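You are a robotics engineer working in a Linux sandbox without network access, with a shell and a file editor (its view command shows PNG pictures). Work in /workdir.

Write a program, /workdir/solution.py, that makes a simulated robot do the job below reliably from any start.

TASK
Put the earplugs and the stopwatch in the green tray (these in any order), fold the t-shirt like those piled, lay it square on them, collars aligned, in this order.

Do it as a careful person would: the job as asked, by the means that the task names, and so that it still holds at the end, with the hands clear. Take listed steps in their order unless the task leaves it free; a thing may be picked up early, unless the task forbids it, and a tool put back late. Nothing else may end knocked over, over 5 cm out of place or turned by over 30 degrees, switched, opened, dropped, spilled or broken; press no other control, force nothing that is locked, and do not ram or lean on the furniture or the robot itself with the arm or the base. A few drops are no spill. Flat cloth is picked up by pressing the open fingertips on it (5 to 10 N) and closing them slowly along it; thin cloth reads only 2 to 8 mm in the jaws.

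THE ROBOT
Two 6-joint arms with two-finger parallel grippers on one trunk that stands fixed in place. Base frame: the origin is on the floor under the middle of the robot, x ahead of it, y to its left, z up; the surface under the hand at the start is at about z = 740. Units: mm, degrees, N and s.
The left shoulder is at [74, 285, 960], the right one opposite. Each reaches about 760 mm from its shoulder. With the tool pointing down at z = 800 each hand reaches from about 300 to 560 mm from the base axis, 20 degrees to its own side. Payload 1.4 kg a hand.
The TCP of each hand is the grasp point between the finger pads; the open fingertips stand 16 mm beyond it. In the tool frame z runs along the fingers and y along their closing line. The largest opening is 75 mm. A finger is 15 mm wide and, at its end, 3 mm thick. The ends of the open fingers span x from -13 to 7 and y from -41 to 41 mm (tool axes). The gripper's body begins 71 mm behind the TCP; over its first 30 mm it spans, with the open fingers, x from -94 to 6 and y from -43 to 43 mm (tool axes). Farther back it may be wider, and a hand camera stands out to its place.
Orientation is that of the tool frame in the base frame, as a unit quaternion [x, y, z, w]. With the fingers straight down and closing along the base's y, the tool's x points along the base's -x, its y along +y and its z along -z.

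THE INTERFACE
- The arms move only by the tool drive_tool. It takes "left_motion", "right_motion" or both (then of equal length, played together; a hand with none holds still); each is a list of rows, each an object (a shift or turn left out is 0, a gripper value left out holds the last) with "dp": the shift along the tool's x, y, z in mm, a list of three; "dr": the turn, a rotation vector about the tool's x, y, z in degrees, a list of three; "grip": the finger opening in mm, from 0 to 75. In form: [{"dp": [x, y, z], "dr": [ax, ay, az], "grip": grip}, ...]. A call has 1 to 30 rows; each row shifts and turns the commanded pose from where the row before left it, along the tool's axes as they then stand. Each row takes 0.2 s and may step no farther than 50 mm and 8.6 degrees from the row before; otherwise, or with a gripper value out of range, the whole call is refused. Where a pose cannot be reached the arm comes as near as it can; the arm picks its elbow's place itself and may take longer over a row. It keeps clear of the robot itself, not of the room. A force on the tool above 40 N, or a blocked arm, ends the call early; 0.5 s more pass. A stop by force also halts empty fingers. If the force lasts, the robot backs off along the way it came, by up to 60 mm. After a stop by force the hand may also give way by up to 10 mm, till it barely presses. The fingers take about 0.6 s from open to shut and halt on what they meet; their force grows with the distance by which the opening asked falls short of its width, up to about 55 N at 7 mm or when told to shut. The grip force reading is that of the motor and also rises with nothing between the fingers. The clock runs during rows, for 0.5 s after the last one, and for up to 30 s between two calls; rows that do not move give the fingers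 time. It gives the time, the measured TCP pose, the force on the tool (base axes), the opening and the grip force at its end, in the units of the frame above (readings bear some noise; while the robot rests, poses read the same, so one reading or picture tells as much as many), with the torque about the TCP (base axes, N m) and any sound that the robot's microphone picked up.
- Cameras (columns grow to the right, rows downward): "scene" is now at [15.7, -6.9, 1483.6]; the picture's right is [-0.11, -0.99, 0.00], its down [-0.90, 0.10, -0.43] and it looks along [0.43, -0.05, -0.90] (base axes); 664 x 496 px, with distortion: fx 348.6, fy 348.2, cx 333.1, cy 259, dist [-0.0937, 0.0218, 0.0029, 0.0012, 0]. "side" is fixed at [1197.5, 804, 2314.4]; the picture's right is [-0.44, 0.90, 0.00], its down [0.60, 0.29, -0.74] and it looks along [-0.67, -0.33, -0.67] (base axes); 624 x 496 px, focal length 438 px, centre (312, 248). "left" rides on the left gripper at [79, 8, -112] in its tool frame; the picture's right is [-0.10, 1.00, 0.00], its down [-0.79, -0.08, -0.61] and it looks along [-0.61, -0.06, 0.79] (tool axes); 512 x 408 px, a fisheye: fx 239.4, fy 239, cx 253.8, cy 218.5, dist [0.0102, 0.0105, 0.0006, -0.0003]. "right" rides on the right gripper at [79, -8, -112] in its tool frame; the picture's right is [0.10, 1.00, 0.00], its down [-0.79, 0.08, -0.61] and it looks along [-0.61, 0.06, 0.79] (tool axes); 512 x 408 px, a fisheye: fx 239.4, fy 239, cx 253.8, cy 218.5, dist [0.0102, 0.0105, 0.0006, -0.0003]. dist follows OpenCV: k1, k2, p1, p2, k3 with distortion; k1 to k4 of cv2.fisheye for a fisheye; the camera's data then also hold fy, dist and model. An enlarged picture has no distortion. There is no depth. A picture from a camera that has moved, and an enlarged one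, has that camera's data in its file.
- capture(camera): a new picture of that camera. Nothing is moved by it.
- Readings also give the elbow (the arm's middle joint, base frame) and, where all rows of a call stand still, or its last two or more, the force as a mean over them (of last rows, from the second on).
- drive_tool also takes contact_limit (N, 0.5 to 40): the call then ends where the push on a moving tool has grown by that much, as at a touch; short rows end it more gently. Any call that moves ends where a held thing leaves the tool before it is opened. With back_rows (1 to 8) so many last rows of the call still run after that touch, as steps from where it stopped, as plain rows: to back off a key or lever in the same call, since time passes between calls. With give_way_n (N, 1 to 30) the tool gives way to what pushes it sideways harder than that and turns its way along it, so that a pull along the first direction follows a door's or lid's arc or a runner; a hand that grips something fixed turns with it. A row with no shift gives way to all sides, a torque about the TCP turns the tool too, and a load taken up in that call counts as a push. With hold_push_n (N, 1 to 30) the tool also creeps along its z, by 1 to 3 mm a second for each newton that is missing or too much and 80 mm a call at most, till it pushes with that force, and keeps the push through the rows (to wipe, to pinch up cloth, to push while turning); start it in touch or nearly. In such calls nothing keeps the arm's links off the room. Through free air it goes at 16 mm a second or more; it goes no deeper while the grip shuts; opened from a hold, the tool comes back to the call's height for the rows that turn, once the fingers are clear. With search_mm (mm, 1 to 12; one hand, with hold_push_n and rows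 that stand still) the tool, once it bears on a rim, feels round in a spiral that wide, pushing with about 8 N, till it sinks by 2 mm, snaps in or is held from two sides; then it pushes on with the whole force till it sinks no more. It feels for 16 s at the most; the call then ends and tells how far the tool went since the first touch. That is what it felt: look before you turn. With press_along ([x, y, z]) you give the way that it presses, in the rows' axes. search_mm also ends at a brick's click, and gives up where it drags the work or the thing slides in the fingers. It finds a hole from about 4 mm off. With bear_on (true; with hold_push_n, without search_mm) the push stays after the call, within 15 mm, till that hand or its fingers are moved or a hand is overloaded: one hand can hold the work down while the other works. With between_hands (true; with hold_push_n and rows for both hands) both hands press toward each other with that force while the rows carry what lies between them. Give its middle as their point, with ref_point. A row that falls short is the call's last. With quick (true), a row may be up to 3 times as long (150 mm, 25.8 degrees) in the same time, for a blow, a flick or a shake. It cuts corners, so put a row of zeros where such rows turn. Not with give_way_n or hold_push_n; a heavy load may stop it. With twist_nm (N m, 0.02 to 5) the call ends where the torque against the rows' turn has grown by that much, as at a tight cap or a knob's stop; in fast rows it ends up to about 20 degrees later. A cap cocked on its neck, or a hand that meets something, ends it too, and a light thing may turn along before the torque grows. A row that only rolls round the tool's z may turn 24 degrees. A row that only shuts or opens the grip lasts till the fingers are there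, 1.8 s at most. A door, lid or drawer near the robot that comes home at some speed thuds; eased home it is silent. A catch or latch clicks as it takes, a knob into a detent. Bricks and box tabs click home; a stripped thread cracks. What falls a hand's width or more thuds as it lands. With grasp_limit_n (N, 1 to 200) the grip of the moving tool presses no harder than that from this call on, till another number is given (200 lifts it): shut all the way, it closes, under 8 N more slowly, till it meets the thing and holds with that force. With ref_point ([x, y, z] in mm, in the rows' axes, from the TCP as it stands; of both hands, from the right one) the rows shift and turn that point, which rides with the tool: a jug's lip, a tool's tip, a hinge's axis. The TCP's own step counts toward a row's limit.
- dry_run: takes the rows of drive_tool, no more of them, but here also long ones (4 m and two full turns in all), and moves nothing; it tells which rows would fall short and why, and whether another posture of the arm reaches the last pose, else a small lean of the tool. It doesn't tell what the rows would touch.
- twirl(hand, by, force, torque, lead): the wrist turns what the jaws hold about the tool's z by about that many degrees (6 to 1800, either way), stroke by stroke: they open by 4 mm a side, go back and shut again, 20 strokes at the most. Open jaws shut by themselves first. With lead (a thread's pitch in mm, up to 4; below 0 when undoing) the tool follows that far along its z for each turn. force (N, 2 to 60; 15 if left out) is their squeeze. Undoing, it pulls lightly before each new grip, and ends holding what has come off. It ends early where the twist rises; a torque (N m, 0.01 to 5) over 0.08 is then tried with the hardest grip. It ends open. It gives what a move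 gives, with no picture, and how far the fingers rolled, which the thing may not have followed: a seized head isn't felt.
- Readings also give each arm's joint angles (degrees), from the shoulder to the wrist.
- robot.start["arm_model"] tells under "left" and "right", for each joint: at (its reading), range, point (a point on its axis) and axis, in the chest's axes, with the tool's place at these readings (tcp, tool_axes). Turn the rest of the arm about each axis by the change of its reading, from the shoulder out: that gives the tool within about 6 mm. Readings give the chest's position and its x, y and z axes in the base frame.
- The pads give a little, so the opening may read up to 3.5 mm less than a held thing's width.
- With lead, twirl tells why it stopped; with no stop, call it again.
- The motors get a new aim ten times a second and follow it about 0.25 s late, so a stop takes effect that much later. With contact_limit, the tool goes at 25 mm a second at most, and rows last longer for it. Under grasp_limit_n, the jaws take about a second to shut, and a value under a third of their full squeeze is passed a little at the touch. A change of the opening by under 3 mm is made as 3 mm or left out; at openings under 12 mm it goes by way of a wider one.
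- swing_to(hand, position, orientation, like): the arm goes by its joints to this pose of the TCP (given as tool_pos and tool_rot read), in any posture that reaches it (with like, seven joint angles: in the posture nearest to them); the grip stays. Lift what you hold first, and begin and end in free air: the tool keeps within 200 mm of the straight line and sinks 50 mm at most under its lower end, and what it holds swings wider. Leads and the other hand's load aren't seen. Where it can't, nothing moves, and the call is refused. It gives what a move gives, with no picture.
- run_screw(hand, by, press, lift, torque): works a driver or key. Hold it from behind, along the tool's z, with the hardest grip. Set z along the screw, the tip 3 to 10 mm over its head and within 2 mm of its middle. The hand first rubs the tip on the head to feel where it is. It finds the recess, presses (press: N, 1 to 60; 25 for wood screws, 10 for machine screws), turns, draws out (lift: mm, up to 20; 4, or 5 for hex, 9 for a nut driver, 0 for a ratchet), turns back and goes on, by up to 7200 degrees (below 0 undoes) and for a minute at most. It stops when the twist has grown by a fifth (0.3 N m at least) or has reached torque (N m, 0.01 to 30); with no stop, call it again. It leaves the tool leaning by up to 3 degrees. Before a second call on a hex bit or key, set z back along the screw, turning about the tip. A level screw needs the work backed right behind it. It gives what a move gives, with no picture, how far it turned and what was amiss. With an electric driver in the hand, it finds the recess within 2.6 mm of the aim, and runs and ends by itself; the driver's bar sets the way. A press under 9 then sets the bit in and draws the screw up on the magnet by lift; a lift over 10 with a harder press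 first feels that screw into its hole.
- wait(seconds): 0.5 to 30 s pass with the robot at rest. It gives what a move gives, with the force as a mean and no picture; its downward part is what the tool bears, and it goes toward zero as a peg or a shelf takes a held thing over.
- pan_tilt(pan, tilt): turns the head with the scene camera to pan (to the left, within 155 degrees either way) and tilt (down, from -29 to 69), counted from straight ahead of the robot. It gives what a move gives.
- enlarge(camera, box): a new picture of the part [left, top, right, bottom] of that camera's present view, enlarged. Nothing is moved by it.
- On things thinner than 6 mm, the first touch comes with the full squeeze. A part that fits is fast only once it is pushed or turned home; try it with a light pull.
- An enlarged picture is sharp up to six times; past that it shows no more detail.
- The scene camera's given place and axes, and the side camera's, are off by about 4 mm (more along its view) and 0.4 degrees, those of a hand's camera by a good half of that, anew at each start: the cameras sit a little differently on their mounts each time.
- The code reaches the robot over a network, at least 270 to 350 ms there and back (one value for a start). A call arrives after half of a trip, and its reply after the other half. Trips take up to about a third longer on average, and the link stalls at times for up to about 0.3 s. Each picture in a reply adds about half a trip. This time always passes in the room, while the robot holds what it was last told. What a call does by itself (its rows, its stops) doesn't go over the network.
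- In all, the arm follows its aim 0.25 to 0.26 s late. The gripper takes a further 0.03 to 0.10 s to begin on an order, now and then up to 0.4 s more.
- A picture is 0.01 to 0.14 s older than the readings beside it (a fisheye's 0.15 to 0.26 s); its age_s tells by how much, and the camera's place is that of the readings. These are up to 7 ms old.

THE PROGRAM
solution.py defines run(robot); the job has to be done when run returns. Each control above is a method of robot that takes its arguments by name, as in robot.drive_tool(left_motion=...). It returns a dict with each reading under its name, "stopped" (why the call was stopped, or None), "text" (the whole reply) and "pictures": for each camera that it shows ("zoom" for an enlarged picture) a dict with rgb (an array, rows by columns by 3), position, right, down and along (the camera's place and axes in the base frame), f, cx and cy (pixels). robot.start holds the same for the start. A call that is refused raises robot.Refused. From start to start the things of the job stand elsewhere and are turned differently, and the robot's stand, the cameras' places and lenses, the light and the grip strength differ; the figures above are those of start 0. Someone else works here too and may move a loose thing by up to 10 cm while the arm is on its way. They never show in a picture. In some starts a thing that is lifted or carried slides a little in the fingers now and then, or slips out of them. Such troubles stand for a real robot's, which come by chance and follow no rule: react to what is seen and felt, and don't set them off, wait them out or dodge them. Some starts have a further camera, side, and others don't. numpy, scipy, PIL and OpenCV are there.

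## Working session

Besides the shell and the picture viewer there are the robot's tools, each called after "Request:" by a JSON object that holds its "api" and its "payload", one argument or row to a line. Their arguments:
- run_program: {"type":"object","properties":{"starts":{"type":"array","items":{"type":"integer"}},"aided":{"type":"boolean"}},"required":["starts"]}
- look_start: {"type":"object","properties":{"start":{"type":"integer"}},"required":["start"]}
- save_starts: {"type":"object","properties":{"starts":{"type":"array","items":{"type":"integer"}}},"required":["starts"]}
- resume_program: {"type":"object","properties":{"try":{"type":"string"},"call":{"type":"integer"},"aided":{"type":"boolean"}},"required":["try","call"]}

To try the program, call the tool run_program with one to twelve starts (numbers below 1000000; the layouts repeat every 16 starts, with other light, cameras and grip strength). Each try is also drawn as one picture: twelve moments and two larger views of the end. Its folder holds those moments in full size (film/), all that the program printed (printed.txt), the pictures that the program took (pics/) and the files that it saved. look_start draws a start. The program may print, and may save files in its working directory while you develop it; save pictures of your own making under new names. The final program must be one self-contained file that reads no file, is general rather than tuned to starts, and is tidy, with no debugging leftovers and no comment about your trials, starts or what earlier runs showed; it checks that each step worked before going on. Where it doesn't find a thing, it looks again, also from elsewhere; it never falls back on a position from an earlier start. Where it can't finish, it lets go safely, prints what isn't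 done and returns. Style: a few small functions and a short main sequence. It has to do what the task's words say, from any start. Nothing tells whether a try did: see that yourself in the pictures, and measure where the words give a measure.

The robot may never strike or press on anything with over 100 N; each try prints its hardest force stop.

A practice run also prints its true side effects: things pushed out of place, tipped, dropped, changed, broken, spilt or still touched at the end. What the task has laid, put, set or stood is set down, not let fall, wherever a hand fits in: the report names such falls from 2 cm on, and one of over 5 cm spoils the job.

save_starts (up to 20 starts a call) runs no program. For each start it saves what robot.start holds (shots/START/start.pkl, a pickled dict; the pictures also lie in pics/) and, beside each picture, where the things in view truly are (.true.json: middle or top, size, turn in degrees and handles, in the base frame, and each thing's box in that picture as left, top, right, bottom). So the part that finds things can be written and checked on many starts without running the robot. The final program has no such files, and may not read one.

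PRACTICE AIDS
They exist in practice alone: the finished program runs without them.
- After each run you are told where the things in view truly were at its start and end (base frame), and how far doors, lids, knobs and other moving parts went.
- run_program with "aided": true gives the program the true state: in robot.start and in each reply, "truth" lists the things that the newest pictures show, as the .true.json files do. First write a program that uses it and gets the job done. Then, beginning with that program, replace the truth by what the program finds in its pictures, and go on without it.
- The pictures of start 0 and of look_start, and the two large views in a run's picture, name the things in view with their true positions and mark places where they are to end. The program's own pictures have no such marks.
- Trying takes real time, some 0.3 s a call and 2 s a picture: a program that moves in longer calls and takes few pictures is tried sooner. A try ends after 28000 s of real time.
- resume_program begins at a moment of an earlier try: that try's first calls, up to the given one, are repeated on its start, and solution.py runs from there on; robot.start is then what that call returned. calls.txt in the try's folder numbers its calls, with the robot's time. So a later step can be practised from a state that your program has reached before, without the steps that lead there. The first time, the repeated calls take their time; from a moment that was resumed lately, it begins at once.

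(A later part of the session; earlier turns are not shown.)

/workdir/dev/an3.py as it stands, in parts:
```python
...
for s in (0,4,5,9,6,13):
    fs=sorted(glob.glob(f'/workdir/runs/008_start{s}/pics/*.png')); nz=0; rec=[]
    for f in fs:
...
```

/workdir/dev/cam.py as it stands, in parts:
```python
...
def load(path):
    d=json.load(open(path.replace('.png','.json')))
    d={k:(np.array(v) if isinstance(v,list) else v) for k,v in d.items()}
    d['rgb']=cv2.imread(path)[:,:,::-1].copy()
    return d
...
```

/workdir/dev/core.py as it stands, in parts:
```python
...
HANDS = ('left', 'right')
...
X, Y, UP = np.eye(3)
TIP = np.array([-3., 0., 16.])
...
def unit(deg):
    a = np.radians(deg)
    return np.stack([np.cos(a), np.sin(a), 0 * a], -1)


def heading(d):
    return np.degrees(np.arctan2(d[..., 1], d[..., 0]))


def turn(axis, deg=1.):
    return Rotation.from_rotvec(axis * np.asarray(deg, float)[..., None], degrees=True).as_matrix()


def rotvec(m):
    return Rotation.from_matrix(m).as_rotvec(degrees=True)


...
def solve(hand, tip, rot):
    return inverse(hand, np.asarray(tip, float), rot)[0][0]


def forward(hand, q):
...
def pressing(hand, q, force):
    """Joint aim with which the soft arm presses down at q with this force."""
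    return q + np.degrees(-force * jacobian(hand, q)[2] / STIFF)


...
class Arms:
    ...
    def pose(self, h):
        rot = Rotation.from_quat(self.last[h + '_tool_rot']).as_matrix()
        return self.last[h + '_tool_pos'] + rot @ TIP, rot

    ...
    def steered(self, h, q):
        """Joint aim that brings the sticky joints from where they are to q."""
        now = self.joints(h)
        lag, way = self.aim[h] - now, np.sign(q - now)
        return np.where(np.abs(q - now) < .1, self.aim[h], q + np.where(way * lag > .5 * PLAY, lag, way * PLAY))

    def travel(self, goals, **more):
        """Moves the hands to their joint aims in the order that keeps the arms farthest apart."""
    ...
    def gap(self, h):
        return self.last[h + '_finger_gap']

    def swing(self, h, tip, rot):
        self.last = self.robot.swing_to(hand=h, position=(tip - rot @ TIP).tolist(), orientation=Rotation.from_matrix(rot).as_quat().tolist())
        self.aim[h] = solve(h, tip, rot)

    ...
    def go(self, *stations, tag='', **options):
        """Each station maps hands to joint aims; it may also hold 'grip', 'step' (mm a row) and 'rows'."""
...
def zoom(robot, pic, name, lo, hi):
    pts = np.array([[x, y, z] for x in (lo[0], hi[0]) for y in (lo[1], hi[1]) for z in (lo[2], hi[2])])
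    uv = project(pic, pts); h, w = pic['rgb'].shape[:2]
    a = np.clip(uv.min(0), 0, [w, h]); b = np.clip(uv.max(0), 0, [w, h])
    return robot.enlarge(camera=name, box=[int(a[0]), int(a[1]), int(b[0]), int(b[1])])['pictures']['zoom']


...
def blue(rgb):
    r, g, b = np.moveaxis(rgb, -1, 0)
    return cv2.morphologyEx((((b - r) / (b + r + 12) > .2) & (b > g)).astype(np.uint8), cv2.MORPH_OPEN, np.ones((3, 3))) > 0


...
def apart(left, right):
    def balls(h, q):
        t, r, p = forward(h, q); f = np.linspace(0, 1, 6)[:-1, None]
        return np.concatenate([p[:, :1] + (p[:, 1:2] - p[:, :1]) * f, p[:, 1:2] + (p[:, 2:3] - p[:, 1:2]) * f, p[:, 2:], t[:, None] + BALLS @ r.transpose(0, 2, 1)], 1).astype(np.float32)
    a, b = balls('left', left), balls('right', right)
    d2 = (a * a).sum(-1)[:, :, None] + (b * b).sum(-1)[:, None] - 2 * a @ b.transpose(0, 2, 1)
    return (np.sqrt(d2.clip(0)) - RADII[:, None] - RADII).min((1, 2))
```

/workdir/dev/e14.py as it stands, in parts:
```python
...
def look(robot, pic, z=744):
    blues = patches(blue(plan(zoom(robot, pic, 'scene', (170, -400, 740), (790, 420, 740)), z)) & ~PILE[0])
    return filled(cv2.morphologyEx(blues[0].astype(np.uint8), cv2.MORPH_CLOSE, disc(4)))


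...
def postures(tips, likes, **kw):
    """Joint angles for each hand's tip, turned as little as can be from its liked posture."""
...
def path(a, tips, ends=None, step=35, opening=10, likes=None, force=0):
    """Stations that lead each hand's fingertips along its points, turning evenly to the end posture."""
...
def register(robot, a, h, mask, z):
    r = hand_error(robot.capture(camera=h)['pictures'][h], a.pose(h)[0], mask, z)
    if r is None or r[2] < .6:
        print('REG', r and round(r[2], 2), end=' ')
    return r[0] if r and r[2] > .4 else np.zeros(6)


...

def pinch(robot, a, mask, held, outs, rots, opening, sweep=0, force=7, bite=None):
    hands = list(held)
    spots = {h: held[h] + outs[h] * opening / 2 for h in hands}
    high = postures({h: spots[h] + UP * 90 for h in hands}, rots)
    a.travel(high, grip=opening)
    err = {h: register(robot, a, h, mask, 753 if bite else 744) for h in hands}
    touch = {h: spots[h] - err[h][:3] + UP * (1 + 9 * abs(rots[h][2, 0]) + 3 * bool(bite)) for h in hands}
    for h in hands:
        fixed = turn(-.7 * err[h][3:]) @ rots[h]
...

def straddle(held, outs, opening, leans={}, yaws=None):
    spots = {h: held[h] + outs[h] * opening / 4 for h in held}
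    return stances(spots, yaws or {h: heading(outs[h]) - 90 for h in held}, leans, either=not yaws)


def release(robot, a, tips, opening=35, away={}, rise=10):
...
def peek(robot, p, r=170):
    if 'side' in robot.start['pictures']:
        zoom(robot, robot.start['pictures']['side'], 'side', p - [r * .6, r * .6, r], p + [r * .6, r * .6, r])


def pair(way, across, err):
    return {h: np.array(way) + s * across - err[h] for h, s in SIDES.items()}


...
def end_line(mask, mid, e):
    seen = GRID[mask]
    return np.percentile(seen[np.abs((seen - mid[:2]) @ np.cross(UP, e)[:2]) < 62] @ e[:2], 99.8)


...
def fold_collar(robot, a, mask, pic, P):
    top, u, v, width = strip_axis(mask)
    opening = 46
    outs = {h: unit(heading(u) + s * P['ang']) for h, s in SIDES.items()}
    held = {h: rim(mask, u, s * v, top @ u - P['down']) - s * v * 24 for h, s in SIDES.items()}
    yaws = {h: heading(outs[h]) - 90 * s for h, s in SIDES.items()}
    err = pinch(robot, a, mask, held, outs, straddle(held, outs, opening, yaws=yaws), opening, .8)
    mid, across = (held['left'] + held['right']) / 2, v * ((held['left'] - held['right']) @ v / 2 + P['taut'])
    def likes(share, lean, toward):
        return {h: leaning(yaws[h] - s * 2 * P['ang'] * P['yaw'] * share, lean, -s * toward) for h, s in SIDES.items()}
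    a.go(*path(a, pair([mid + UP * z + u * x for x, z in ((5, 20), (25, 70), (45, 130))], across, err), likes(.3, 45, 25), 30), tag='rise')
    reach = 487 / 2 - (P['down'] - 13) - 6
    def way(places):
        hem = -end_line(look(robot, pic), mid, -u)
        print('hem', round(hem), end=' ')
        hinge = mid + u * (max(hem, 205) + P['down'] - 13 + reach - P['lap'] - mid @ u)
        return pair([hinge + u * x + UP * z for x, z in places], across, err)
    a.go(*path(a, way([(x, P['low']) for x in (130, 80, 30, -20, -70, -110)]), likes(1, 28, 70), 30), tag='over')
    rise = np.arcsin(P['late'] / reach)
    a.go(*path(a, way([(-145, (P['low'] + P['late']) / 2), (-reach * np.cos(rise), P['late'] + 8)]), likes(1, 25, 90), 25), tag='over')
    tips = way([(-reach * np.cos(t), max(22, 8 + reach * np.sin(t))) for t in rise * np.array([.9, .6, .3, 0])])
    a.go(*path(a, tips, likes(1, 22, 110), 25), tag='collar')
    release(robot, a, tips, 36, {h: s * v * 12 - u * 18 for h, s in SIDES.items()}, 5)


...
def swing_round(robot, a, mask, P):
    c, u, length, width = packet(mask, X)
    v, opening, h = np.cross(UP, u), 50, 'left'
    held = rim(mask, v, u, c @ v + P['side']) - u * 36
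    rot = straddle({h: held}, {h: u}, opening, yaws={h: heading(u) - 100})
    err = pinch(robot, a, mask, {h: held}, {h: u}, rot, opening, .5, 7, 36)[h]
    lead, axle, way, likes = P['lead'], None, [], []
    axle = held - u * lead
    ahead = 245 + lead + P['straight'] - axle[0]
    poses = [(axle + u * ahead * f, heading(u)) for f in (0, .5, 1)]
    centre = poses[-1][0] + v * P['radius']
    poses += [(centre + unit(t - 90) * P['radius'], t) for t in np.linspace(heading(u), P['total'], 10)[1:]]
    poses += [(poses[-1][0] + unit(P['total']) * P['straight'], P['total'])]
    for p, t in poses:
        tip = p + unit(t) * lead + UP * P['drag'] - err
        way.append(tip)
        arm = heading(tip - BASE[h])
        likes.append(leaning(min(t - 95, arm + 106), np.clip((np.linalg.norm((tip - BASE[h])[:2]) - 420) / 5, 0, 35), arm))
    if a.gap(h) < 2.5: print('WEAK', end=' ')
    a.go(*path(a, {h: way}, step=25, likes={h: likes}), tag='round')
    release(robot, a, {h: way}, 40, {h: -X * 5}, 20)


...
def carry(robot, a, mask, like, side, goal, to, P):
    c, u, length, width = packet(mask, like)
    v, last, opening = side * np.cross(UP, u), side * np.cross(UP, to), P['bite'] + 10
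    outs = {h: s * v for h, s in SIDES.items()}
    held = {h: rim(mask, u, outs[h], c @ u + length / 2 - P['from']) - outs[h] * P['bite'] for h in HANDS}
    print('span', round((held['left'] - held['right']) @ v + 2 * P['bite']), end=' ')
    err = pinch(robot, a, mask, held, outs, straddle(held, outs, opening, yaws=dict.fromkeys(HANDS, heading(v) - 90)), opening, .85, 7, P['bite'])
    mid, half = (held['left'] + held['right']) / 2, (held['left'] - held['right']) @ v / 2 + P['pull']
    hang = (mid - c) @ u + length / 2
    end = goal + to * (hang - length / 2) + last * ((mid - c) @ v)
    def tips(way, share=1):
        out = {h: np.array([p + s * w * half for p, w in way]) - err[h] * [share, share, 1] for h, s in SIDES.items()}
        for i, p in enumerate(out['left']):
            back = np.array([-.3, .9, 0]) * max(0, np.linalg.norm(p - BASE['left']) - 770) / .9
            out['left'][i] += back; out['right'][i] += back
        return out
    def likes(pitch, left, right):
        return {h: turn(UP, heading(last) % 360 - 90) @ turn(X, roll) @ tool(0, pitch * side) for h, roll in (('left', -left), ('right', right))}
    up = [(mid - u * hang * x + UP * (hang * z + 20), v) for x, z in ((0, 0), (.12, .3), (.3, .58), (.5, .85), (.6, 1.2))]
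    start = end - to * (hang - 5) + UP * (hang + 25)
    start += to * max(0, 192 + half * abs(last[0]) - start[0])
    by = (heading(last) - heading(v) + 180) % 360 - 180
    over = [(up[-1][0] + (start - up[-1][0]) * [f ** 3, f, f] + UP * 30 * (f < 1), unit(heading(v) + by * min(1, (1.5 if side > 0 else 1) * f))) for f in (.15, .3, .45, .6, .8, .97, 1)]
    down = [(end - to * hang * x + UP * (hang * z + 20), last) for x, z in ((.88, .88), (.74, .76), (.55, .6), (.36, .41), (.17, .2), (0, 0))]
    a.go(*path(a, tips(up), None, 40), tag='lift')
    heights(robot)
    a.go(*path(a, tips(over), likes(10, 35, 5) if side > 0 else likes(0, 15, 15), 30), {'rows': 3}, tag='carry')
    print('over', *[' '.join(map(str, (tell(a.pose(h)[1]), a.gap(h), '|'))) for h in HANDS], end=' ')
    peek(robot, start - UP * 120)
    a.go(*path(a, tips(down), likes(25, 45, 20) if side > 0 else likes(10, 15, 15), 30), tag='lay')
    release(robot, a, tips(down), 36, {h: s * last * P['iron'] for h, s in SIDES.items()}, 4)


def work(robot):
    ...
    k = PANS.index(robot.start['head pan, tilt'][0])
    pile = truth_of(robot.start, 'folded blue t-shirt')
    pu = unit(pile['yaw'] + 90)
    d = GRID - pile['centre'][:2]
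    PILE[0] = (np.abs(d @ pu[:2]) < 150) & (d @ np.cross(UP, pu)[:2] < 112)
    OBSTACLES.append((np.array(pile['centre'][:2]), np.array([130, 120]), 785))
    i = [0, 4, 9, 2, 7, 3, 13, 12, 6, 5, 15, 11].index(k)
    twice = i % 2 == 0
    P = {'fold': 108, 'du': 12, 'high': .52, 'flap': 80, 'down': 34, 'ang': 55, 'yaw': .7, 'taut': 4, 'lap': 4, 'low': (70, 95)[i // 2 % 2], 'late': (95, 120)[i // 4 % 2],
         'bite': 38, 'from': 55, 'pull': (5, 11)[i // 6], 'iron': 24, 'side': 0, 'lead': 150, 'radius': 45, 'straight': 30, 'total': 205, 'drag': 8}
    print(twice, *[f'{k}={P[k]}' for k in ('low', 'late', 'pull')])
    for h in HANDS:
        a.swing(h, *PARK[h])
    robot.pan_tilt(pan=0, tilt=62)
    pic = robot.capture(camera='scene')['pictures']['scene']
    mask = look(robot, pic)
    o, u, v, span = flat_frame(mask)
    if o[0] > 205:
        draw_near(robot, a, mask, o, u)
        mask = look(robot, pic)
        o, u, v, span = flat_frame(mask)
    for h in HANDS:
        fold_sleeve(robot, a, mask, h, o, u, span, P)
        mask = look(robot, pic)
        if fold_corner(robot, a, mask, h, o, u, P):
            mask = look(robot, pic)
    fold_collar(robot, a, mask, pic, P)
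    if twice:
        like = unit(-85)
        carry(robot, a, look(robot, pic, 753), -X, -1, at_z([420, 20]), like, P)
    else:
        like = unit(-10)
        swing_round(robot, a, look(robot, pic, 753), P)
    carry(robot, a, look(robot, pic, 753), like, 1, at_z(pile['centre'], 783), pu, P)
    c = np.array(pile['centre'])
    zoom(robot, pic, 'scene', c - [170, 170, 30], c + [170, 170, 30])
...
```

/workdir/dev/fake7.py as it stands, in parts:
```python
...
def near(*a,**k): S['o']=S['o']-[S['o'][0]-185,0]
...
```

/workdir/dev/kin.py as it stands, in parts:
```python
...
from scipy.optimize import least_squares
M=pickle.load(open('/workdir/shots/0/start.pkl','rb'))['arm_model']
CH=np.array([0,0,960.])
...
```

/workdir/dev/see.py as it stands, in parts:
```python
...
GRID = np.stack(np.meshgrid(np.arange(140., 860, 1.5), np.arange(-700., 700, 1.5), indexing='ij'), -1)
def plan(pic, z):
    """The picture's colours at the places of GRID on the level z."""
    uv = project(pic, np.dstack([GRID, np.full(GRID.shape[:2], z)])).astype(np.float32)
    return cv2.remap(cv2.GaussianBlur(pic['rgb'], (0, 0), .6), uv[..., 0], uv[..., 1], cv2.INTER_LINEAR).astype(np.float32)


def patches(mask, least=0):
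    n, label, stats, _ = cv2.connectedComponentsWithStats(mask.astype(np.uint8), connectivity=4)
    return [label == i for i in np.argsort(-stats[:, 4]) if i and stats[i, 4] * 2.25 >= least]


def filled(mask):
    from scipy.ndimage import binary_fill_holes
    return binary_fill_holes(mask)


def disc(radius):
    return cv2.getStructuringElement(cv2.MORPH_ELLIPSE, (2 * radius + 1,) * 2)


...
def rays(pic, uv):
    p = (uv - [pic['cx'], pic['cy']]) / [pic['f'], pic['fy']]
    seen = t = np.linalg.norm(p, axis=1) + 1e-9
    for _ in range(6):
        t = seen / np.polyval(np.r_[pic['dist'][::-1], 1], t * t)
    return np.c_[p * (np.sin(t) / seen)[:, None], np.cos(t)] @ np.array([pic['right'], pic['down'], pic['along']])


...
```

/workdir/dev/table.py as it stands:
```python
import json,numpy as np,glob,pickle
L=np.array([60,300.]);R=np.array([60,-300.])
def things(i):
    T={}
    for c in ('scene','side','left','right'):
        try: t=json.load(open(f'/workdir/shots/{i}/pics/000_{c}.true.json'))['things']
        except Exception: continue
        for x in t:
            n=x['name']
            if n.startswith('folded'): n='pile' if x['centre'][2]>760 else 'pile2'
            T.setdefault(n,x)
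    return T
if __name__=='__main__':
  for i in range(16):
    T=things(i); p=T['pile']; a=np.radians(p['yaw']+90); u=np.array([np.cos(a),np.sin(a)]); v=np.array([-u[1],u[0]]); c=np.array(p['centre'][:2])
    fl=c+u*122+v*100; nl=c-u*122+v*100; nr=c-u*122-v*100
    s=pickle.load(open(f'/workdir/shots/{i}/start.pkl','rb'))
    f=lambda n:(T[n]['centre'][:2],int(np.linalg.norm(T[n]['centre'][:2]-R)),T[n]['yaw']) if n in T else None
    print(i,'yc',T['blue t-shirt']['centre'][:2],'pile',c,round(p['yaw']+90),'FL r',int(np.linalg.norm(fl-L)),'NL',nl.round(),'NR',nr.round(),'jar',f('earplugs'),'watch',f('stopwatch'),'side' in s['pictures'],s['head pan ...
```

```bash
cd /workdir/dev; cat > an5.py <<'E'
import glob,pickle,sys,json
exec(open('core.py').read()); exec(open('see.py').read())
from cam import load
from table import things
s=pickle.load(open('/workdir/shots/0/start.pkl','rb'))
M={}
for h in HANDS:
    r=Rotation.from_quat(s[h+'_tool_rot']).as_matrix(); p=s['pictures'][h]
    M[h]=(r.T@(np.array(p['position'])-s[h+'_tool_pos']), r.T@np.array([p['right'],p['down'],p['along']]).T)
def pose(h,pic):
    r=Rotation.from_matrix(np.array([pic['right'],pic['down'],pic['along']]).T@M[h][1].T).as_matrix()
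    return pic['position']-r@M[h][0]+r@TIP, r
def reg(pic,tip,mask,z):
    rgb = cv2.GaussianBlur(pic['rgb'], (0, 0), .8).astype(np.float32)
    cloth = cv2.morphologyEx(blue(rgb).astype(np.uint8), cv2.MORPH_CLOSE, disc(6))
    red = rgb[..., 0]
    bare = (cloth == 0) & (red > .5 * np.percentile(red[cloth == 0], 85))
    rim = (cloth > cv2.erode(cloth, disc(1))) & (cv2.dilate(bare.astype(np.uint8), disc(3)) > 0)
    d = rays(pic, np.argwhere(rim)[:, ::-1].astype(float))
    m = mask.astype(np.uint8)
    field = 1.5 * cv2.GaussianBlur(cv2.distanceTransform(1 - m, cv2.DIST_L2, 5) - cv2.distanceTransform(m, cv2.DIST_L2, 5), (0, 0), 1).astype(float)
    def landing(e):
        r = turn(e[3:])
        eye, ray = tip + e[:3] + r @ (pic['position'] - tip), d @ r.T
        far = (z - eye[2]) / np.minimum(ray[:, 2], -.05)
        p = eye[:2] + far[:, None] * ray[:, :2]
        return p, map_coordinates(field, ((p - GRID[0, 0]) / 1.5).T, order=1, mode='nearest'), far
    p, off, far = landing(np.zeros(6))
    keep = (far < 520) & (d[:, 2] < -.3) & (p[:, 0] > 195) & (np.abs(off) < 15 + .12 * far)
    d, weight = d[keep], 240 * np.sqrt(-d[keep, 2]) / far[keep]
    if len(d) < 60: return None
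    e, spread = np.zeros(6), np.array([7, 7, 6, 3, 3, 3])
    for scale in (12, 8, 5, 3, 2, 2, 1.5, 1.5, 1.5):
        miss = landing(e)[1] * weight
        slope = np.stack([landing(e + step)[1] * weight - miss for step in np.eye(6) * .2], 1) / .2
        trust = .1 / (scale ** 2 + miss ** 2) / (1 + (miss / scale / 3) ** 2)
        info = slope.T * trust @ slope + np.diag(1. / spread ** 2)
        e = e - np.linalg.solve(info, slope.T @ (trust * miss) + e / spread ** 2)
    return e,info,(np.abs(landing(e)[1] * weight) < 2).mean()
OUT=[]
for d in sorted(glob.glob('/workdir/runs/01[456]_start*')):
    k=int(d.split('start')[1]); pile=things(k)['pile']; pu=unit(pile['yaw']+90); dd=GRID-pile['centre'][:2]
    PILE=(np.abs(dd@pu[:2])<150)&(dd@np.cross(UP,pu)[:2]<112)
    fresh=set(); n=0
    for f in sorted(glob.glob(d+'/pics/*.png')):
        name=f[:-4].split('_')[-1]
        if name=='zoom':
            pic=load(f)
            if abs(pic['position'][0])<100: last=pic; fresh={'left','right'}; mask=None
        elif name in fresh:
            fresh.discard(name)
            pic=load(f); tip,rot=pose(name,pic)
            if mask is None:
                ps=patches(blue(plan(last,744))&~PILE)
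                z=753 if ps[0].sum()*2.25<75000 else 744
                mask=filled(cv2.morphologyEx(patches(blue(plan(last,z))&~PILE)[0].astype(np.uint8),cv2.MORPH_CLOSE,disc(4)))
            r=reg(pic,tip,mask,z)
            if r: OUT.append(dict(run=d[-11:],k=k,h=name,f=f[-14:],q=solve(name,tip,rot),tip=tip,rot=rot,e=r[0],info=r[1],fit=r[2],z=z))
pickle.dump(OUT,open('/tmp/reg.pkl','wb')); print(len(OUT))
for o in OUT:
    if o['k']==11 and o['h']=='left': print(o['run'],o['f'],o['q'].round(),o['e'].round(1),np.sqrt(np.diag(np.linalg.inv(o['info']))).round(1),round(o['fit'],2))
E
time python an5.py
```

```text
302
014_start11 s/008_left.png [-10.  10. 113.  59.  -0. -12.] [11.6  1.2  2.  -1.2 -2.1 -1. ] [0.8 0.8 1.9 0.3 0.4 0.2] 0.99
014_start11 s/022_left.png [  5.  48.  51.  72.   4. -24.] [11.6  0.6  4.1 -0.5 -1.8 -0.7] [1.7 1.1 1.4 0.6 1.  0.3] 0.98
014_start11 s/036_left.png [-14.  14. 110.  68.  -3. -16.] [ 7.5 -6.7  5.1  0.3 -3.5 -0.3] [3.6 4.6 4.4 0.8 0.5 0.8] 0.73
014_start11 s/064_left.png [-10.  52.  52.  37.  -6.   7.] [ 9.5 -5.8  6.4  2.9 -5.7  2.2] [4.5 2.4 2.9 0.8 0.9 1.2] 0.93
014_start11 s/084_left.png [-29.  53.  41.  84.  -7.  71.] [13.1  2.  -0.1  2.1 -0.9  2.3] [1.7 2.6 2.5 0.8 0.7 0.6] 0.39
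014_start11 s/100_left.png [-12.  32.  77.  68.  -7.  -6.] [ 8.4  0.8  4.   0.6 -5.2  0.5] [3.7 3.7 4.3 1.1 1.2 0.9] 0.56
014_start11 s/120_left.png [-13.  32.  78.  69.  -0.  -7.] [ 6.9 -7.5  2.7  2.4 -4.9  2.7] [3.8 3.2 4.3 1.1 1.3 0.9] 0.6
014_start11 s/139_left.png [-10.  33.  77.  69.  -3.  -6.] [ 9.  -8.3  5.3  2.4 -4.6  1. ] [4.  3.4 4.2 1.1 1.2 0.9] 0.65
015_start11 s/007_left.png [  3.  48.  53.  56.  11. -24.] [10.4  1.1  5.9 -0.1 -2.  -0.6] [1.8 2.2 2.6 0.8 1.4 0.6] 0.96
015_start11 s/036_left.png [-34.   4. 118.  59. -15.  87.] [ 8.1 -8.3  3.   1.8 -3.7 -0.7] [2.2 1.2 3.5 1.  0.6 0.5] 0.82
015_start11 s/082_left.png [-33.  16. 103.  63. -13.  93.] [ 7.8 -3.3  5.7  1.  -3.1  1.8] [3.6 4.1 2.4 0.9 0.9 0.8] 0.71
016_start11 s/008_left.png [-10.  10. 113.  59.  -0. -12.] [11.6  0.8  2.1 -1.2 -2.  -0.9] [0.7 0.8 1.9 0.3 0.4 0.2] 0.98
016_start11 s/022_left.png [  5.  48.  51.  72.   4. -24.] [12.1  0.8  4.3 -0.5 -1.7 -0.7] [1.7 1.1 1.4 0.5 1.  0.3] 0.99
016_start11 s/051_left.png [ -8.  53.  51.  38. -16.  19.] [10.1 -6.1  7.8  3.6 -4.9  2.6] [4.  2.9 3.1 0.8 0.7 1. ] 0.94
016_start11 s/073_left.png [-34.  54.  40.  85.  -2.  65.] [ 7.7 -6.  -4.4 -0.7  0.7 -0.9] [3.1 1.7 1.5 0.7 0.7 0.4] 0.64
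016_start11 s/090_left.png [-16.  28.  85.  67.  -0. -16.] [10.7 -2.2  7.5  0.7 -2.4  0.2] [3.4 3.2 4.1 1.  0.9 0.7] 0.82
real	1m48.171s
user	1m0.358s
sys	0m14.193s
```

```bash
cd /workdir/dev; cat > an6.py <<'E'
import pickle
exec(open('core.py').read())
O=[o for o in pickle.load(open('/tmp/reg.pkl','rb')) if o['fit']>.6]
def J(h,q):
    tips,rots,_=forward(h,q+np.r_[np.zeros((1,6)),np.eye(6)*.01])
    return np.r_[(tips[1:]-tips[0]).T,rotvec(rots[1:]@rots[0].T).T]/.01, rots[0], tips[0]
def design(o,kind):
    j,rot,tip=J(o['h'],o['q']); cols=[j]; sd=[np.array([.8,1,1,2,2,2])]
    if 'c' in kind:  # camera/tool mount
        cols.append(np.block([[rot,np.zeros((3,3))],[np.zeros((3,3)),rot]])); sd.append(np.array([2,2,2,.3,.3,.3]))
    if 's' in kind:  # scene camera shift
        cols.append(np.eye(6)[:,:3]); sd.append(np.array([5,5,2]))
    if 'g' in kind:
        t,r,p=forward(o['h'],o['q']); out=unit(o['q'][0])
        lever=lambda i:((p[0,i+1:]-p[0,i])@out).sum()/500+(tip-p[0,i])@out/500
        cols.append(j[:,1:4]*[lever(0)/3,lever(1)/2,lever(2)*3]); sd.append(np.array([.7,.7,1]))
    return np.hstack(cols),np.concatenate(sd),j
for kind in ('0','last','','s','cs','csg'):
  for noise in ((0,) if kind in('0','last') else (.3,1)):
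    res=[];params=[]
    for k in range(16):
        for h in HANDS:
            S=[o for o in O if o['k']==k and o['h']==h]
            for run in {o['run'] for o in S}:
                T=[o for o in S if o['run']==run]
                for i,o in enumerate(T):
                    if i==0: continue
                    if kind=='0': pred=np.zeros(6)
                    elif kind=='last': pred=T[i-1]['e']
                    else:
                        A,sd,_=design(o,kind); info=np.diag(1/sd**2); b=0
                        for p in T[:i]:
                            B,_,j=design(p,kind); C=np.linalg.inv(p['info'])+j@np.diag((noise*np.array([.3,.3,.3,1,1,1]))**2)@j.T
                            W=np.linalg.inv(C); info=info+B.T@W@B; b=b+B.T@W@p['e']
                        pred=A@np.linalg.solve(info,b)
                    res.append(o['e']-pred)
    res=np.array(res); print(kind,noise,len(res),np.sqrt((res**2).mean(0)).round(1),np.percentile(np.linalg.norm(res[:,:2],axis=1),[50,90,99]).round(1))
print(np.mean([np.sqrt(np.diag(np.linalg.inv(o['info']))) for o in O],0).round(1))
for h in HANDS:
    Q=np.array([np.linalg.solve(J(h,o['q'])[0],o['e']) for o in O if o['h']==h]); print(h,Q.mean(0).round(2),Q.std(0).round(2))
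E
python an6.py
```

```text
0 0 172 [5.6 6.4 5.3 3.  3.  1.9] [ 7.6 12.2 15.8]
last 0 172 [4.5 6.3 6.5 2.2 2.5 1.7] [ 6.2 11.9 16.1]
 0.3 172 [4.6 6.4 6.4 2.3 2.2 1.6] [ 5.6 12.6 19.9]
 1 172 [4.2 6.2 5.9 2.3 2.2 1.6] [ 5.2 11.8 19.2]
s 0.3 172 [4.4 5.8 6.2 2.4 2.2 1.6] [ 5.4 11.4 15.5]
s 1 172 [4.2 5.7 5.8 2.3 2.1 1.5] [ 5.3 11.2 15.8]
cs 0.3 172 [4.5 5.8 6.  2.3 2.2 1.6] [ 5.5 11.5 15.7]
cs 1 172 [4.2 5.8 5.7 2.3 2.1 1.5] [ 5.2 10.9 16.1]
csg 0.3 172 [4.4 5.8 6.2 2.4 2.2 1.6] [ 5.5 11.4 15.8]
csg 1 172 [4.4 5.7 5.9 2.3 2.1 1.5] [ 5.2 11.3 16.1]
[2.7 2.  2.7 0.8 0.9 0.7]
left [-1.04 -0.47  0.18 -0.21  1.95 -0.55] [1.26 3.55 6.45 5.92 2.53 1.99]
right [ 0.5   0.72 -1.28  0.95 -1.44  0.41] [1.16 2.35 4.42 4.87 2.21 2.03]
```

```bash
cd /workdir/dev; cat fake7.py; python - <<'E'
s=open('e14.py').read()
def rep(a,b):
    global s
    assert s.count(a)==1,(s.count(a),a)
    s=s.replace(a,b)
i,j=s.index('def pinch('),s.index('def straddle(')
s=s[:i]+'''def pinch(robot, a, mask, held, outs, rots, opening, sweep=0, stack=0, least=1):
    """Pinches the cloth's edge: one fingertip presses on held, the other comes in from the side outs."""
    hands = list(held)
    spots = {h: held[h] + outs[h] * opening / 2 for h in hands}
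    a.travel(postures({h: spots[h] + UP * 90 for h in hands}, rots), grip=opening)
    err = {h: register(robot, a, h, mask, 753 if stack else 744) * (.7 if stack else 1) for h in hands}
    touch = {h: spots[h] - err[h][:3] + UP * (1 + 9 * abs(rots[h][2, 0]) + stack / 3) for h in hands}
    for h in hands:
        other = [solve(o, touch[o], rots[o]) for o in hands if o != h]
        rots[h] = near(h, touch[h], turn(-.7 * err[h][3:]) @ rots[h], opening=opening, deep=28, margin=3, other=other[0] if other else None)
    def at(h, z, gap=opening):
        tilt = turn(np.cross(UP, outs[h]), np.degrees(np.arcsin(stack / max(gap, 22))))
        return solve(h, touch[h] + UP * z - outs[h] * sweep * (opening - gap) / 2, tilt @ rots[h])
    for attempt in range(2):
        a.go({**{h: at(h, 28 + stack) for h in hands}, 'step': 30, 'grip': opening}, tag='hover')
        a.go({**{h: a.steered(h, at(h, 16 + stack)) for h in hands}, 'rows': 2}, tag='low')
        land = {h: a.steered(h, at(h, -3)) for h in hands}
        press = lambda h, force, gap=opening: land[h] + pressing(h, at(h, 0, gap), force) - at(h, 0)
        if not a.go({**land, 'rows': 2}, *[{**{h: press(h, force) for h in hands}, 'rows': 2} for force in (2, 7)], tag='press') and not attempt:
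            continue
        gaps = [*np.arange(opening - 7, 12, -7), 0, 0, 0]
        if len(hands) == 2 and stack: print('ap', *apart(**{h: np.array([press(h, 7, g) for g in (opening, 30, 6)]) for h in hands}).round().astype(int), end=' ')
        a.go(*[{**{h: press(h, 7, max(g - 4, 6)) + [0, 0, 0, 0, 0, .3 * (-1) ** i] for h in hands}, 'grip': g} for i, g in enumerate(gaps)], tag='close')
        print('gap', *[a.gap(h) for h in hands], end=' ')
        weak = [h for h in hands if a.gap(h) < least]
        if not weak or attempt:
            break
        a.go(*[{**{h: a.steered(h, at(h, 4, g)) for h in hands}, 'grip': g, 'rows': 2} for g in (16, opening / 2, opening)], tag='again')
        for h in weak:
            touch[h] = touch[h] - outs[h] * 6
    return {h: err[h][:3] for h in hands}


'''+s[j:]
i,j=s.index('    def way(places):'),s.index('    release(robot, a, tips, 36, {h: s * v * 12')
s=s[:i]+'''    mask = look(robot, pic)
    hem = -end_line(mask, mid, -u)
    sides = [rim(mask, u, s * v, hem + 40) @ v for s in (1, -1)]
    shift = np.clip(np.mean(sides) - mid @ v, -20, 20)
    print('hem', round(hem), round(sides[0] - sides[1]), round(shift), end=' ')
    hinge = mid + u * (max(hem, 205) + P['down'] - 13 + reach - P['lap'] - mid @ u) + v * shift
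    err = {h: e * .6 for h, e in err.items()}
    way = lambda places, slack=0: pair([hinge + u * x + UP * z for x, z in places], across - v * slack, err)
    a.go(*path(a, way([(x, P['low']) for x in (130, 80, 30, -20, -70, -110)]), likes(1, 28, 70), 30), tag='over')
    rise = np.arcsin(P['late'] / reach)
    tips = way([(-150, (P['low'] + P['late']) / 2 + 4)] + [(-reach * np.cos(t), max(22, 8 + reach * np.sin(t))) for t in rise * np.array([1, .66, .33, 0])], P['slack'])
    a.go(*path(a, tips, likes(1, 22, 110), 25), tag='collar')
'''+s[j:]
rep("opening, .5, 7, 36)[h]","opening, .7, 4)[h]")
rep('''    v, last, opening = side * np.cross(UP, u), side * np.cross(UP, to), P['bite'] + 10
''','''    v, last = side * np.cross(UP, u), side * np.cross(UP, to)
''')
i,j=s.index("    held = {h: rim(mask, u, outs[h], c @ u + length / 2 - P['from'])"),s.index("    mid, half = (held['left']")
s=s[:i]+'''    rims = {h: rim(mask, u, outs[h], c @ u + length / 2 - P['from']) for h in HANDS}
    span = (rims['left'] - rims['right']) @ v
    bite = np.clip((span - P['inner']) / 2, 44, 62)
    held, opening = {h: rims[h] - outs[h] * bite for h in HANDS}, bite + 12
    print('span', round(span), end=' ')
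    err = pinch(robot, a, mask, held, outs, straddle(held, outs, opening, yaws=dict.fromkeys(HANDS, heading(v) - 90)), opening, 1, P['stack'], 5.6)
'''+s[j:]
rep("(hang - length / 2) + last * ((mid - c) @ v)","(hang - length / 2) + last * ((mid - c) @ v) / 2")
rep("- err[h] * [share, share, 1] for","- err[h] * share for")
rep("tips(over), likes(10, 35, 5) if side > 0 else likes(0, 15, 15)","tips(over, .7), likes(10, 35, 12) if side > 0 else likes(0, 20, 20)")
rep("tips(down), likes(25, 45, 20) if side > 0 else likes(10, 15, 15)","tips(down, .5), likes(25, 45, 25) if side > 0 else likes(10, 20, 20)")
rep("release(robot, a, tips(down), 36","release(robot, a, tips(down, .5), 40")
rep("    peek(robot, start - UP * 120)\n","")
i,j=s.index("    P = {'fold'"),s.index("    for h in HANDS:\n        a.swing")
s=s[:i]+'''    P = {'fold': 100, 'du': (12, 7)[i // 2 % 2], 'high': .52, 'flap': 85, 'down': 33, 'ang': 55, 'yaw': .7, 'taut': 4, 'lap': 2, 'low': 68, 'late': (62, 80)[i // 4 % 2], 'slack': (0, 8)[i // 3 % 2],
         'inner': 112, 'stack': 5, 'from': 55, 'pull': 6, 'iron': (24, 40)[i // 6], 'side': 0, 'lead': 150, 'radius': 45, 'straight': 30, 'total': 205, 'drag': 8}
    print(twice, *[f'{k}={P[k]}' for k in ('du', 'late', 'slack', 'iron')])
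'''+s[j:]
open('e15.py','w').write(s)
E
```

```text
"""fake run with a synthetic outline that follows the steps"""
import sys,importlib.util,numpy as np,cv2
sys.path.insert(0,'/workdir/dev')
from fake import Fake
from table import things
sp=importlib.util.spec_from_file_location('sol','/workdir/solution.py');m=importlib.util.module_from_spec(sp);sp.loader.exec_module(m)
def draw(P):
    im=np.zeros(m.GRID.shape[:2],np.uint8)
    cv2.fillPoly(im,[((np.array(P)-m.GRID[0,0])/1.5)[:,::-1].round().astype(np.int32)],1); return im>0
half=[(0,182),(300,178),(297,228),(386,275),(465,150),(500,55)]; cut=[(0,103),(487,103),(500,55)]
mir=lambda h:[(a,-b) for a,b in h[::-1]]
S={}
def outline(): return np.array([S['o']+m.unit(S['t'])[:2]*a+m.unit(S['t']+90)[:2]*b for a,b in S['pts']])
def after(name,fn):
    if not hasattr(m,name): return
    old=getattr(m,name)
    def new(*a,**k):
        r=old(*a,**k); fn(*a,**k); return r
    setattr(m,name,new)
def sleeve(*a,**k): S['n']+=1; S['pts']=cut+[(484,0)]+mir(half if S['n']==1 else cut)
def slid(robot,a,spots,shift,by=0,*r,**k):
    c=(spots['left']+spots['right'])[:2]/2; by/=1.08; S['o']=c+shift[:2]+m.turn(m.UP,by)[:2,:2]@(S['o']-c); S['t']+=by
def setp(p): 
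    def f(*a,**k): S['pts']=p
    return f
after('fold_sleeve',sleeve); after('slide',slid)
def near(*a,**k): S['o']=S['o']-[S['o'][0]-185,0]
after('draw_near',near)
after('fold_collar',setp([(100,105),(340,105),(340,-105),(100,-105)])); after('fold_hem',setp([(140,105),(385,105),(385,-105),(140,-105)]))
def carried(robot,a,mask,like,side,goal,to,P):
    S.update(o=goal[:2],t=m.heading(to),pts=[(120,105),(120,-105),(-120,-105),(-120,105)])
after('carry',carried)
def swung(*a): S.update(o=np.array([335,S['o'][1]+10]),t=-12,pts=[(120,105),(120,-105),(-120,-105),(-120,105)])
after('swing_round',swung)
oldel=m.end_line
m.end_line=lambda mask,mid,e: oldel(mask,mid,e)-(115 if sys._getframe(1).f_code.co_name=='fold_hem' and e[0]>0 else 70 if sys._getframe(1).f_code.co_name in('fold_collar','way') else 0)
for i in map(int,sys.argv[1:]):
    print('==',i); f=Fake(i); m.OBSTACLES.clear(); m.LOG.clear()
    c=np.array(things(i)['blue t-shirt']['own_corners']); S.update(o=(c[0]+c[1])[:2]/2,t=2.,n=0,pts=half+[(484,0)]+mir(half))
    m.edge_ahead=lambda *a:0; m.heights=lambda *a:0
    m.look=lambda *a:draw(outline()); m.hand_error=lambda *a:(np.zeros(6),0,1)
    m.run(f); print('T',round(f.r['time_s']))
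```

```bash
cd /workdir; cat dev/fake.py | sed -n 1,35p; cat dev/core.py dev/see.py dev/e15.py > solution.py; cd /tmp; time python /workdir/dev/fake7.py 0 4 9 2 13 5 15 11
```

```text
"""Kinematic stand-in for the robot, to catch crashes before a real try."""
import sys,pickle,json,numpy as np,importlib.util
from scipy.spatial.transform import Rotation as Rot
class Fake:
    class Refused(Exception): pass
    def __init__(s,i):
        s.start=pickle.load(open(f'/workdir/shots/{i}/start.pkl','rb'))
        s.start['truth']=sum([json.load(open(f'/workdir/shots/{i}/pics/000_{c}.true.json'))['things'] for c in s.start['pictures']],[])
        s.r=dict(s.start); s.r['text']=''
    def drive_tool(s,**k):
        s.r=dict(s.r)
        for h in ('left','right'):
            rows=k.get(h+'_motion')
            if not rows: continue
            assert len(rows)<=30
            p=np.array(s.r[h+'_tool_pos']);R=Rot.from_quat(s.r[h+'_tool_rot'])
            for r in rows:
                dp=r.get('dp',[0,0,0]);dr=r.get('dr',[0,0,0])
                assert np.linalg.norm(dp)<=50 and (np.linalg.norm(dr)<=8.6 or (abs(dr[0])+abs(dr[1])<1e-6 and abs(dr[2])<=24)),r
                p=p+R.apply(dp);R=R*Rot.from_rotvec(dr,degrees=True)
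                if 'grip' in r: assert 0<=r['grip']<=75; s.r[h+'_finger_gap']=max(r['grip'],4)
            s.r[h+'_tool_pos']=p.tolist();s.r[h+'_tool_rot']=R.as_quat().tolist(); n=len(rows)
        s.r['time_s']+=.85+.2*n
        return s.r
    def swing_to(s,hand,position,orientation,like=None):
        s.r=dict(s.r); s.r[hand+'_tool_pos']=position; s.r[hand+'_tool_rot']=orientation; return s.r
    def pan_tilt(s,**k): return s.r
    def wait(s,**k): return s.r
    def dry_run(s,**k): return s.r
    def capture(s,camera): return dict(s.r,pictures=s.start['pictures'])
    def enlarge(s,camera,box): return dict(s.r,pictures={'zoom':s.start['pictures'][camera]})
if __name__=='__main__':
    sp=importlib.util.spec_from_file_location('sol','/workdir/solution.py');m=importlib.util.module_from_spec(sp);sp.loader.exec_module(m)
    for i in sys.argv[1:]:
        print('==',i); f=Fake(int(i)); m.run(f); print('T',f.r['time_s'])
== 0
True du=12 late=62 slack=0 iron=24
gap 4 
line 103 0 gap 4 
line 103 0 strip 207 2.0 2.1 top 682 gap 4 4 hem 252 207 1 
packet 405 -72 -180 244 216 0.97 span 212 ap 98 84 74 gap 4 4 ap 86 73 62 gap 4 4 over y86 l47 t-9 4 | y92 l39 t69 4 | 
packet 420 20 -86 242 211 1.0 span 211 ap 86 77 68 gap 4 4 ap 75 66 58 gap 4 4 over y-59 l84 t-113 4 | y-1 l13 t27 4 | end l y-10 l66 t-54 -4 1 -12 4 | 
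T 158
== 4
False du=12 late=62 slack=0 iron=24
gap 4 
line 103 0 gap 4 
line 104 -1 strip 206 2.0 2.0 top 684 gap 4 4 hem 253 207 0 
packet 405 -21 1 242 211 1.0 gap 4 
packet 335 -19 -11 242 212 1.0 span 211 ap 96 83 72 gap 4 4 ap 85 71 60 gap 4 4 over y2 l53 t-108 4 | y5 l14 t28 4 | 
T 143
== 9
True du=7 late=62 slack=0 iron=24
gap 4 
line 103 0 gap 4 
line 103 0 strip 207 2.0 2.1 top 688 gap 4 4 hem 257 207 1 
packet 405 78 -180 244 216 0.97 span 212 ap 98 84 74 gap 4 4 ap 86 73 62 gap 4 4 over y86 l47 t-9 4 | y92 l38 t70 4 | 
packet 420 20 -86 242 211 1.0 span 211 ap 88 78 70 gap 4 4 ap 77 68 60 gap 4 4 over y7 l35 t-66 4 | y6 l18 t31 4 | 
T 155
== 2
False du=7 late=62 slack=8 iron=24
gap 4 
line 103 0 gap 4 
line 103 0 strip 207 2.0 2.1 top 682 gap 4 4 hem 252 207 1 
packet 405 -72 0 244 216 0.97 gap 4 
packet 335 -69 -11 242 212 1.0 span 211 ap 96 83 72 gap 4 4 ap 84 71 61 gap 4 4 over y-15 l60 t-103 4 | y-9 l16 t21 4 | 
T 146
== 13
True du=7 late=80 slack=0 iron=40
gap 4 
line 103 0 gap 4 
line 103 0 strip 207 2.0 2.1 top 682 gap 4 4 hem 252 207 1 
packet 405 -72 -180 244 216 0.97 span 212 ap 98 84 74 gap 4 4 ap 86 73 62 gap 4 4 over y86 l47 t-9 4 | y92 l39 t69 4 | 
packet 420 20 -86 242 211 1.0 span 211 ap 86 77 68 gap 4 4 ap 75 66 58 gap 4 4 over y-62 l76 t-105 4 | y-2 l14 t30 4 | 
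T 158
== 5
False du=12 late=62 slack=8 iron=40
gap 4 4 
gap 4 
line 103 0 gap 4 end r y21 l28 t25 -5 5 -13 4 | 
line 104 -1 strip 206 2.0 1.9 top 684 gap 4 4 hem 254 207 0 
packet 405 -21 1 242 211 1.0 gap 4 
packet 335 -19 -11 242 212 1.0 span 211 ap 96 83 72 gap 4 4 ap 85 71 60 gap 4 4 over y-5 l46 t-79 4 | y-5 l16 t46 4 | 
T 162
== 15
True du=7 late=62 slack=8 iron=40
gap 4 
line 103 0 gap 4 
line 103 0 strip 207 2.0 2.1 top 688 gap 4 4 hem 257 207 1 
packet 405 78 -180 244 216 0.97 span 212 ap 98 84 74 gap 4 4 ap 86 73 62 gap 4 4 over y86 l47 t-9 4 | y92 l38 t70 4 | 
packet 420 20 -86 242 211 1.0 span 211 ap 88 78 70 gap 4 4 ap 77 68 60 gap 4 4 over y-17 l37 t-88 4 | y-17 l14 t42 4 | 
T 155
== 11
False du=7 late=62 slack=8 iron=40
gap 4 4 
gap 4 
line 103 0 gap 4 
line 103 0 strip 207 2.0 2.1 top 688 gap 4 4 hem 258 207 1 
packet 405 78 0 244 216 0.97 gap 4 
packet 335 82 -11 242 212 1.0 span 211 ap 96 83 73 gap 4 4 ap 85 72 61 gap 4 4 over y-6 l37 t-78 4 | y-6 l16 t48 4 | 
T 162
real	2m3.964s
user	1m36.515s
sys	0m3.505s
```

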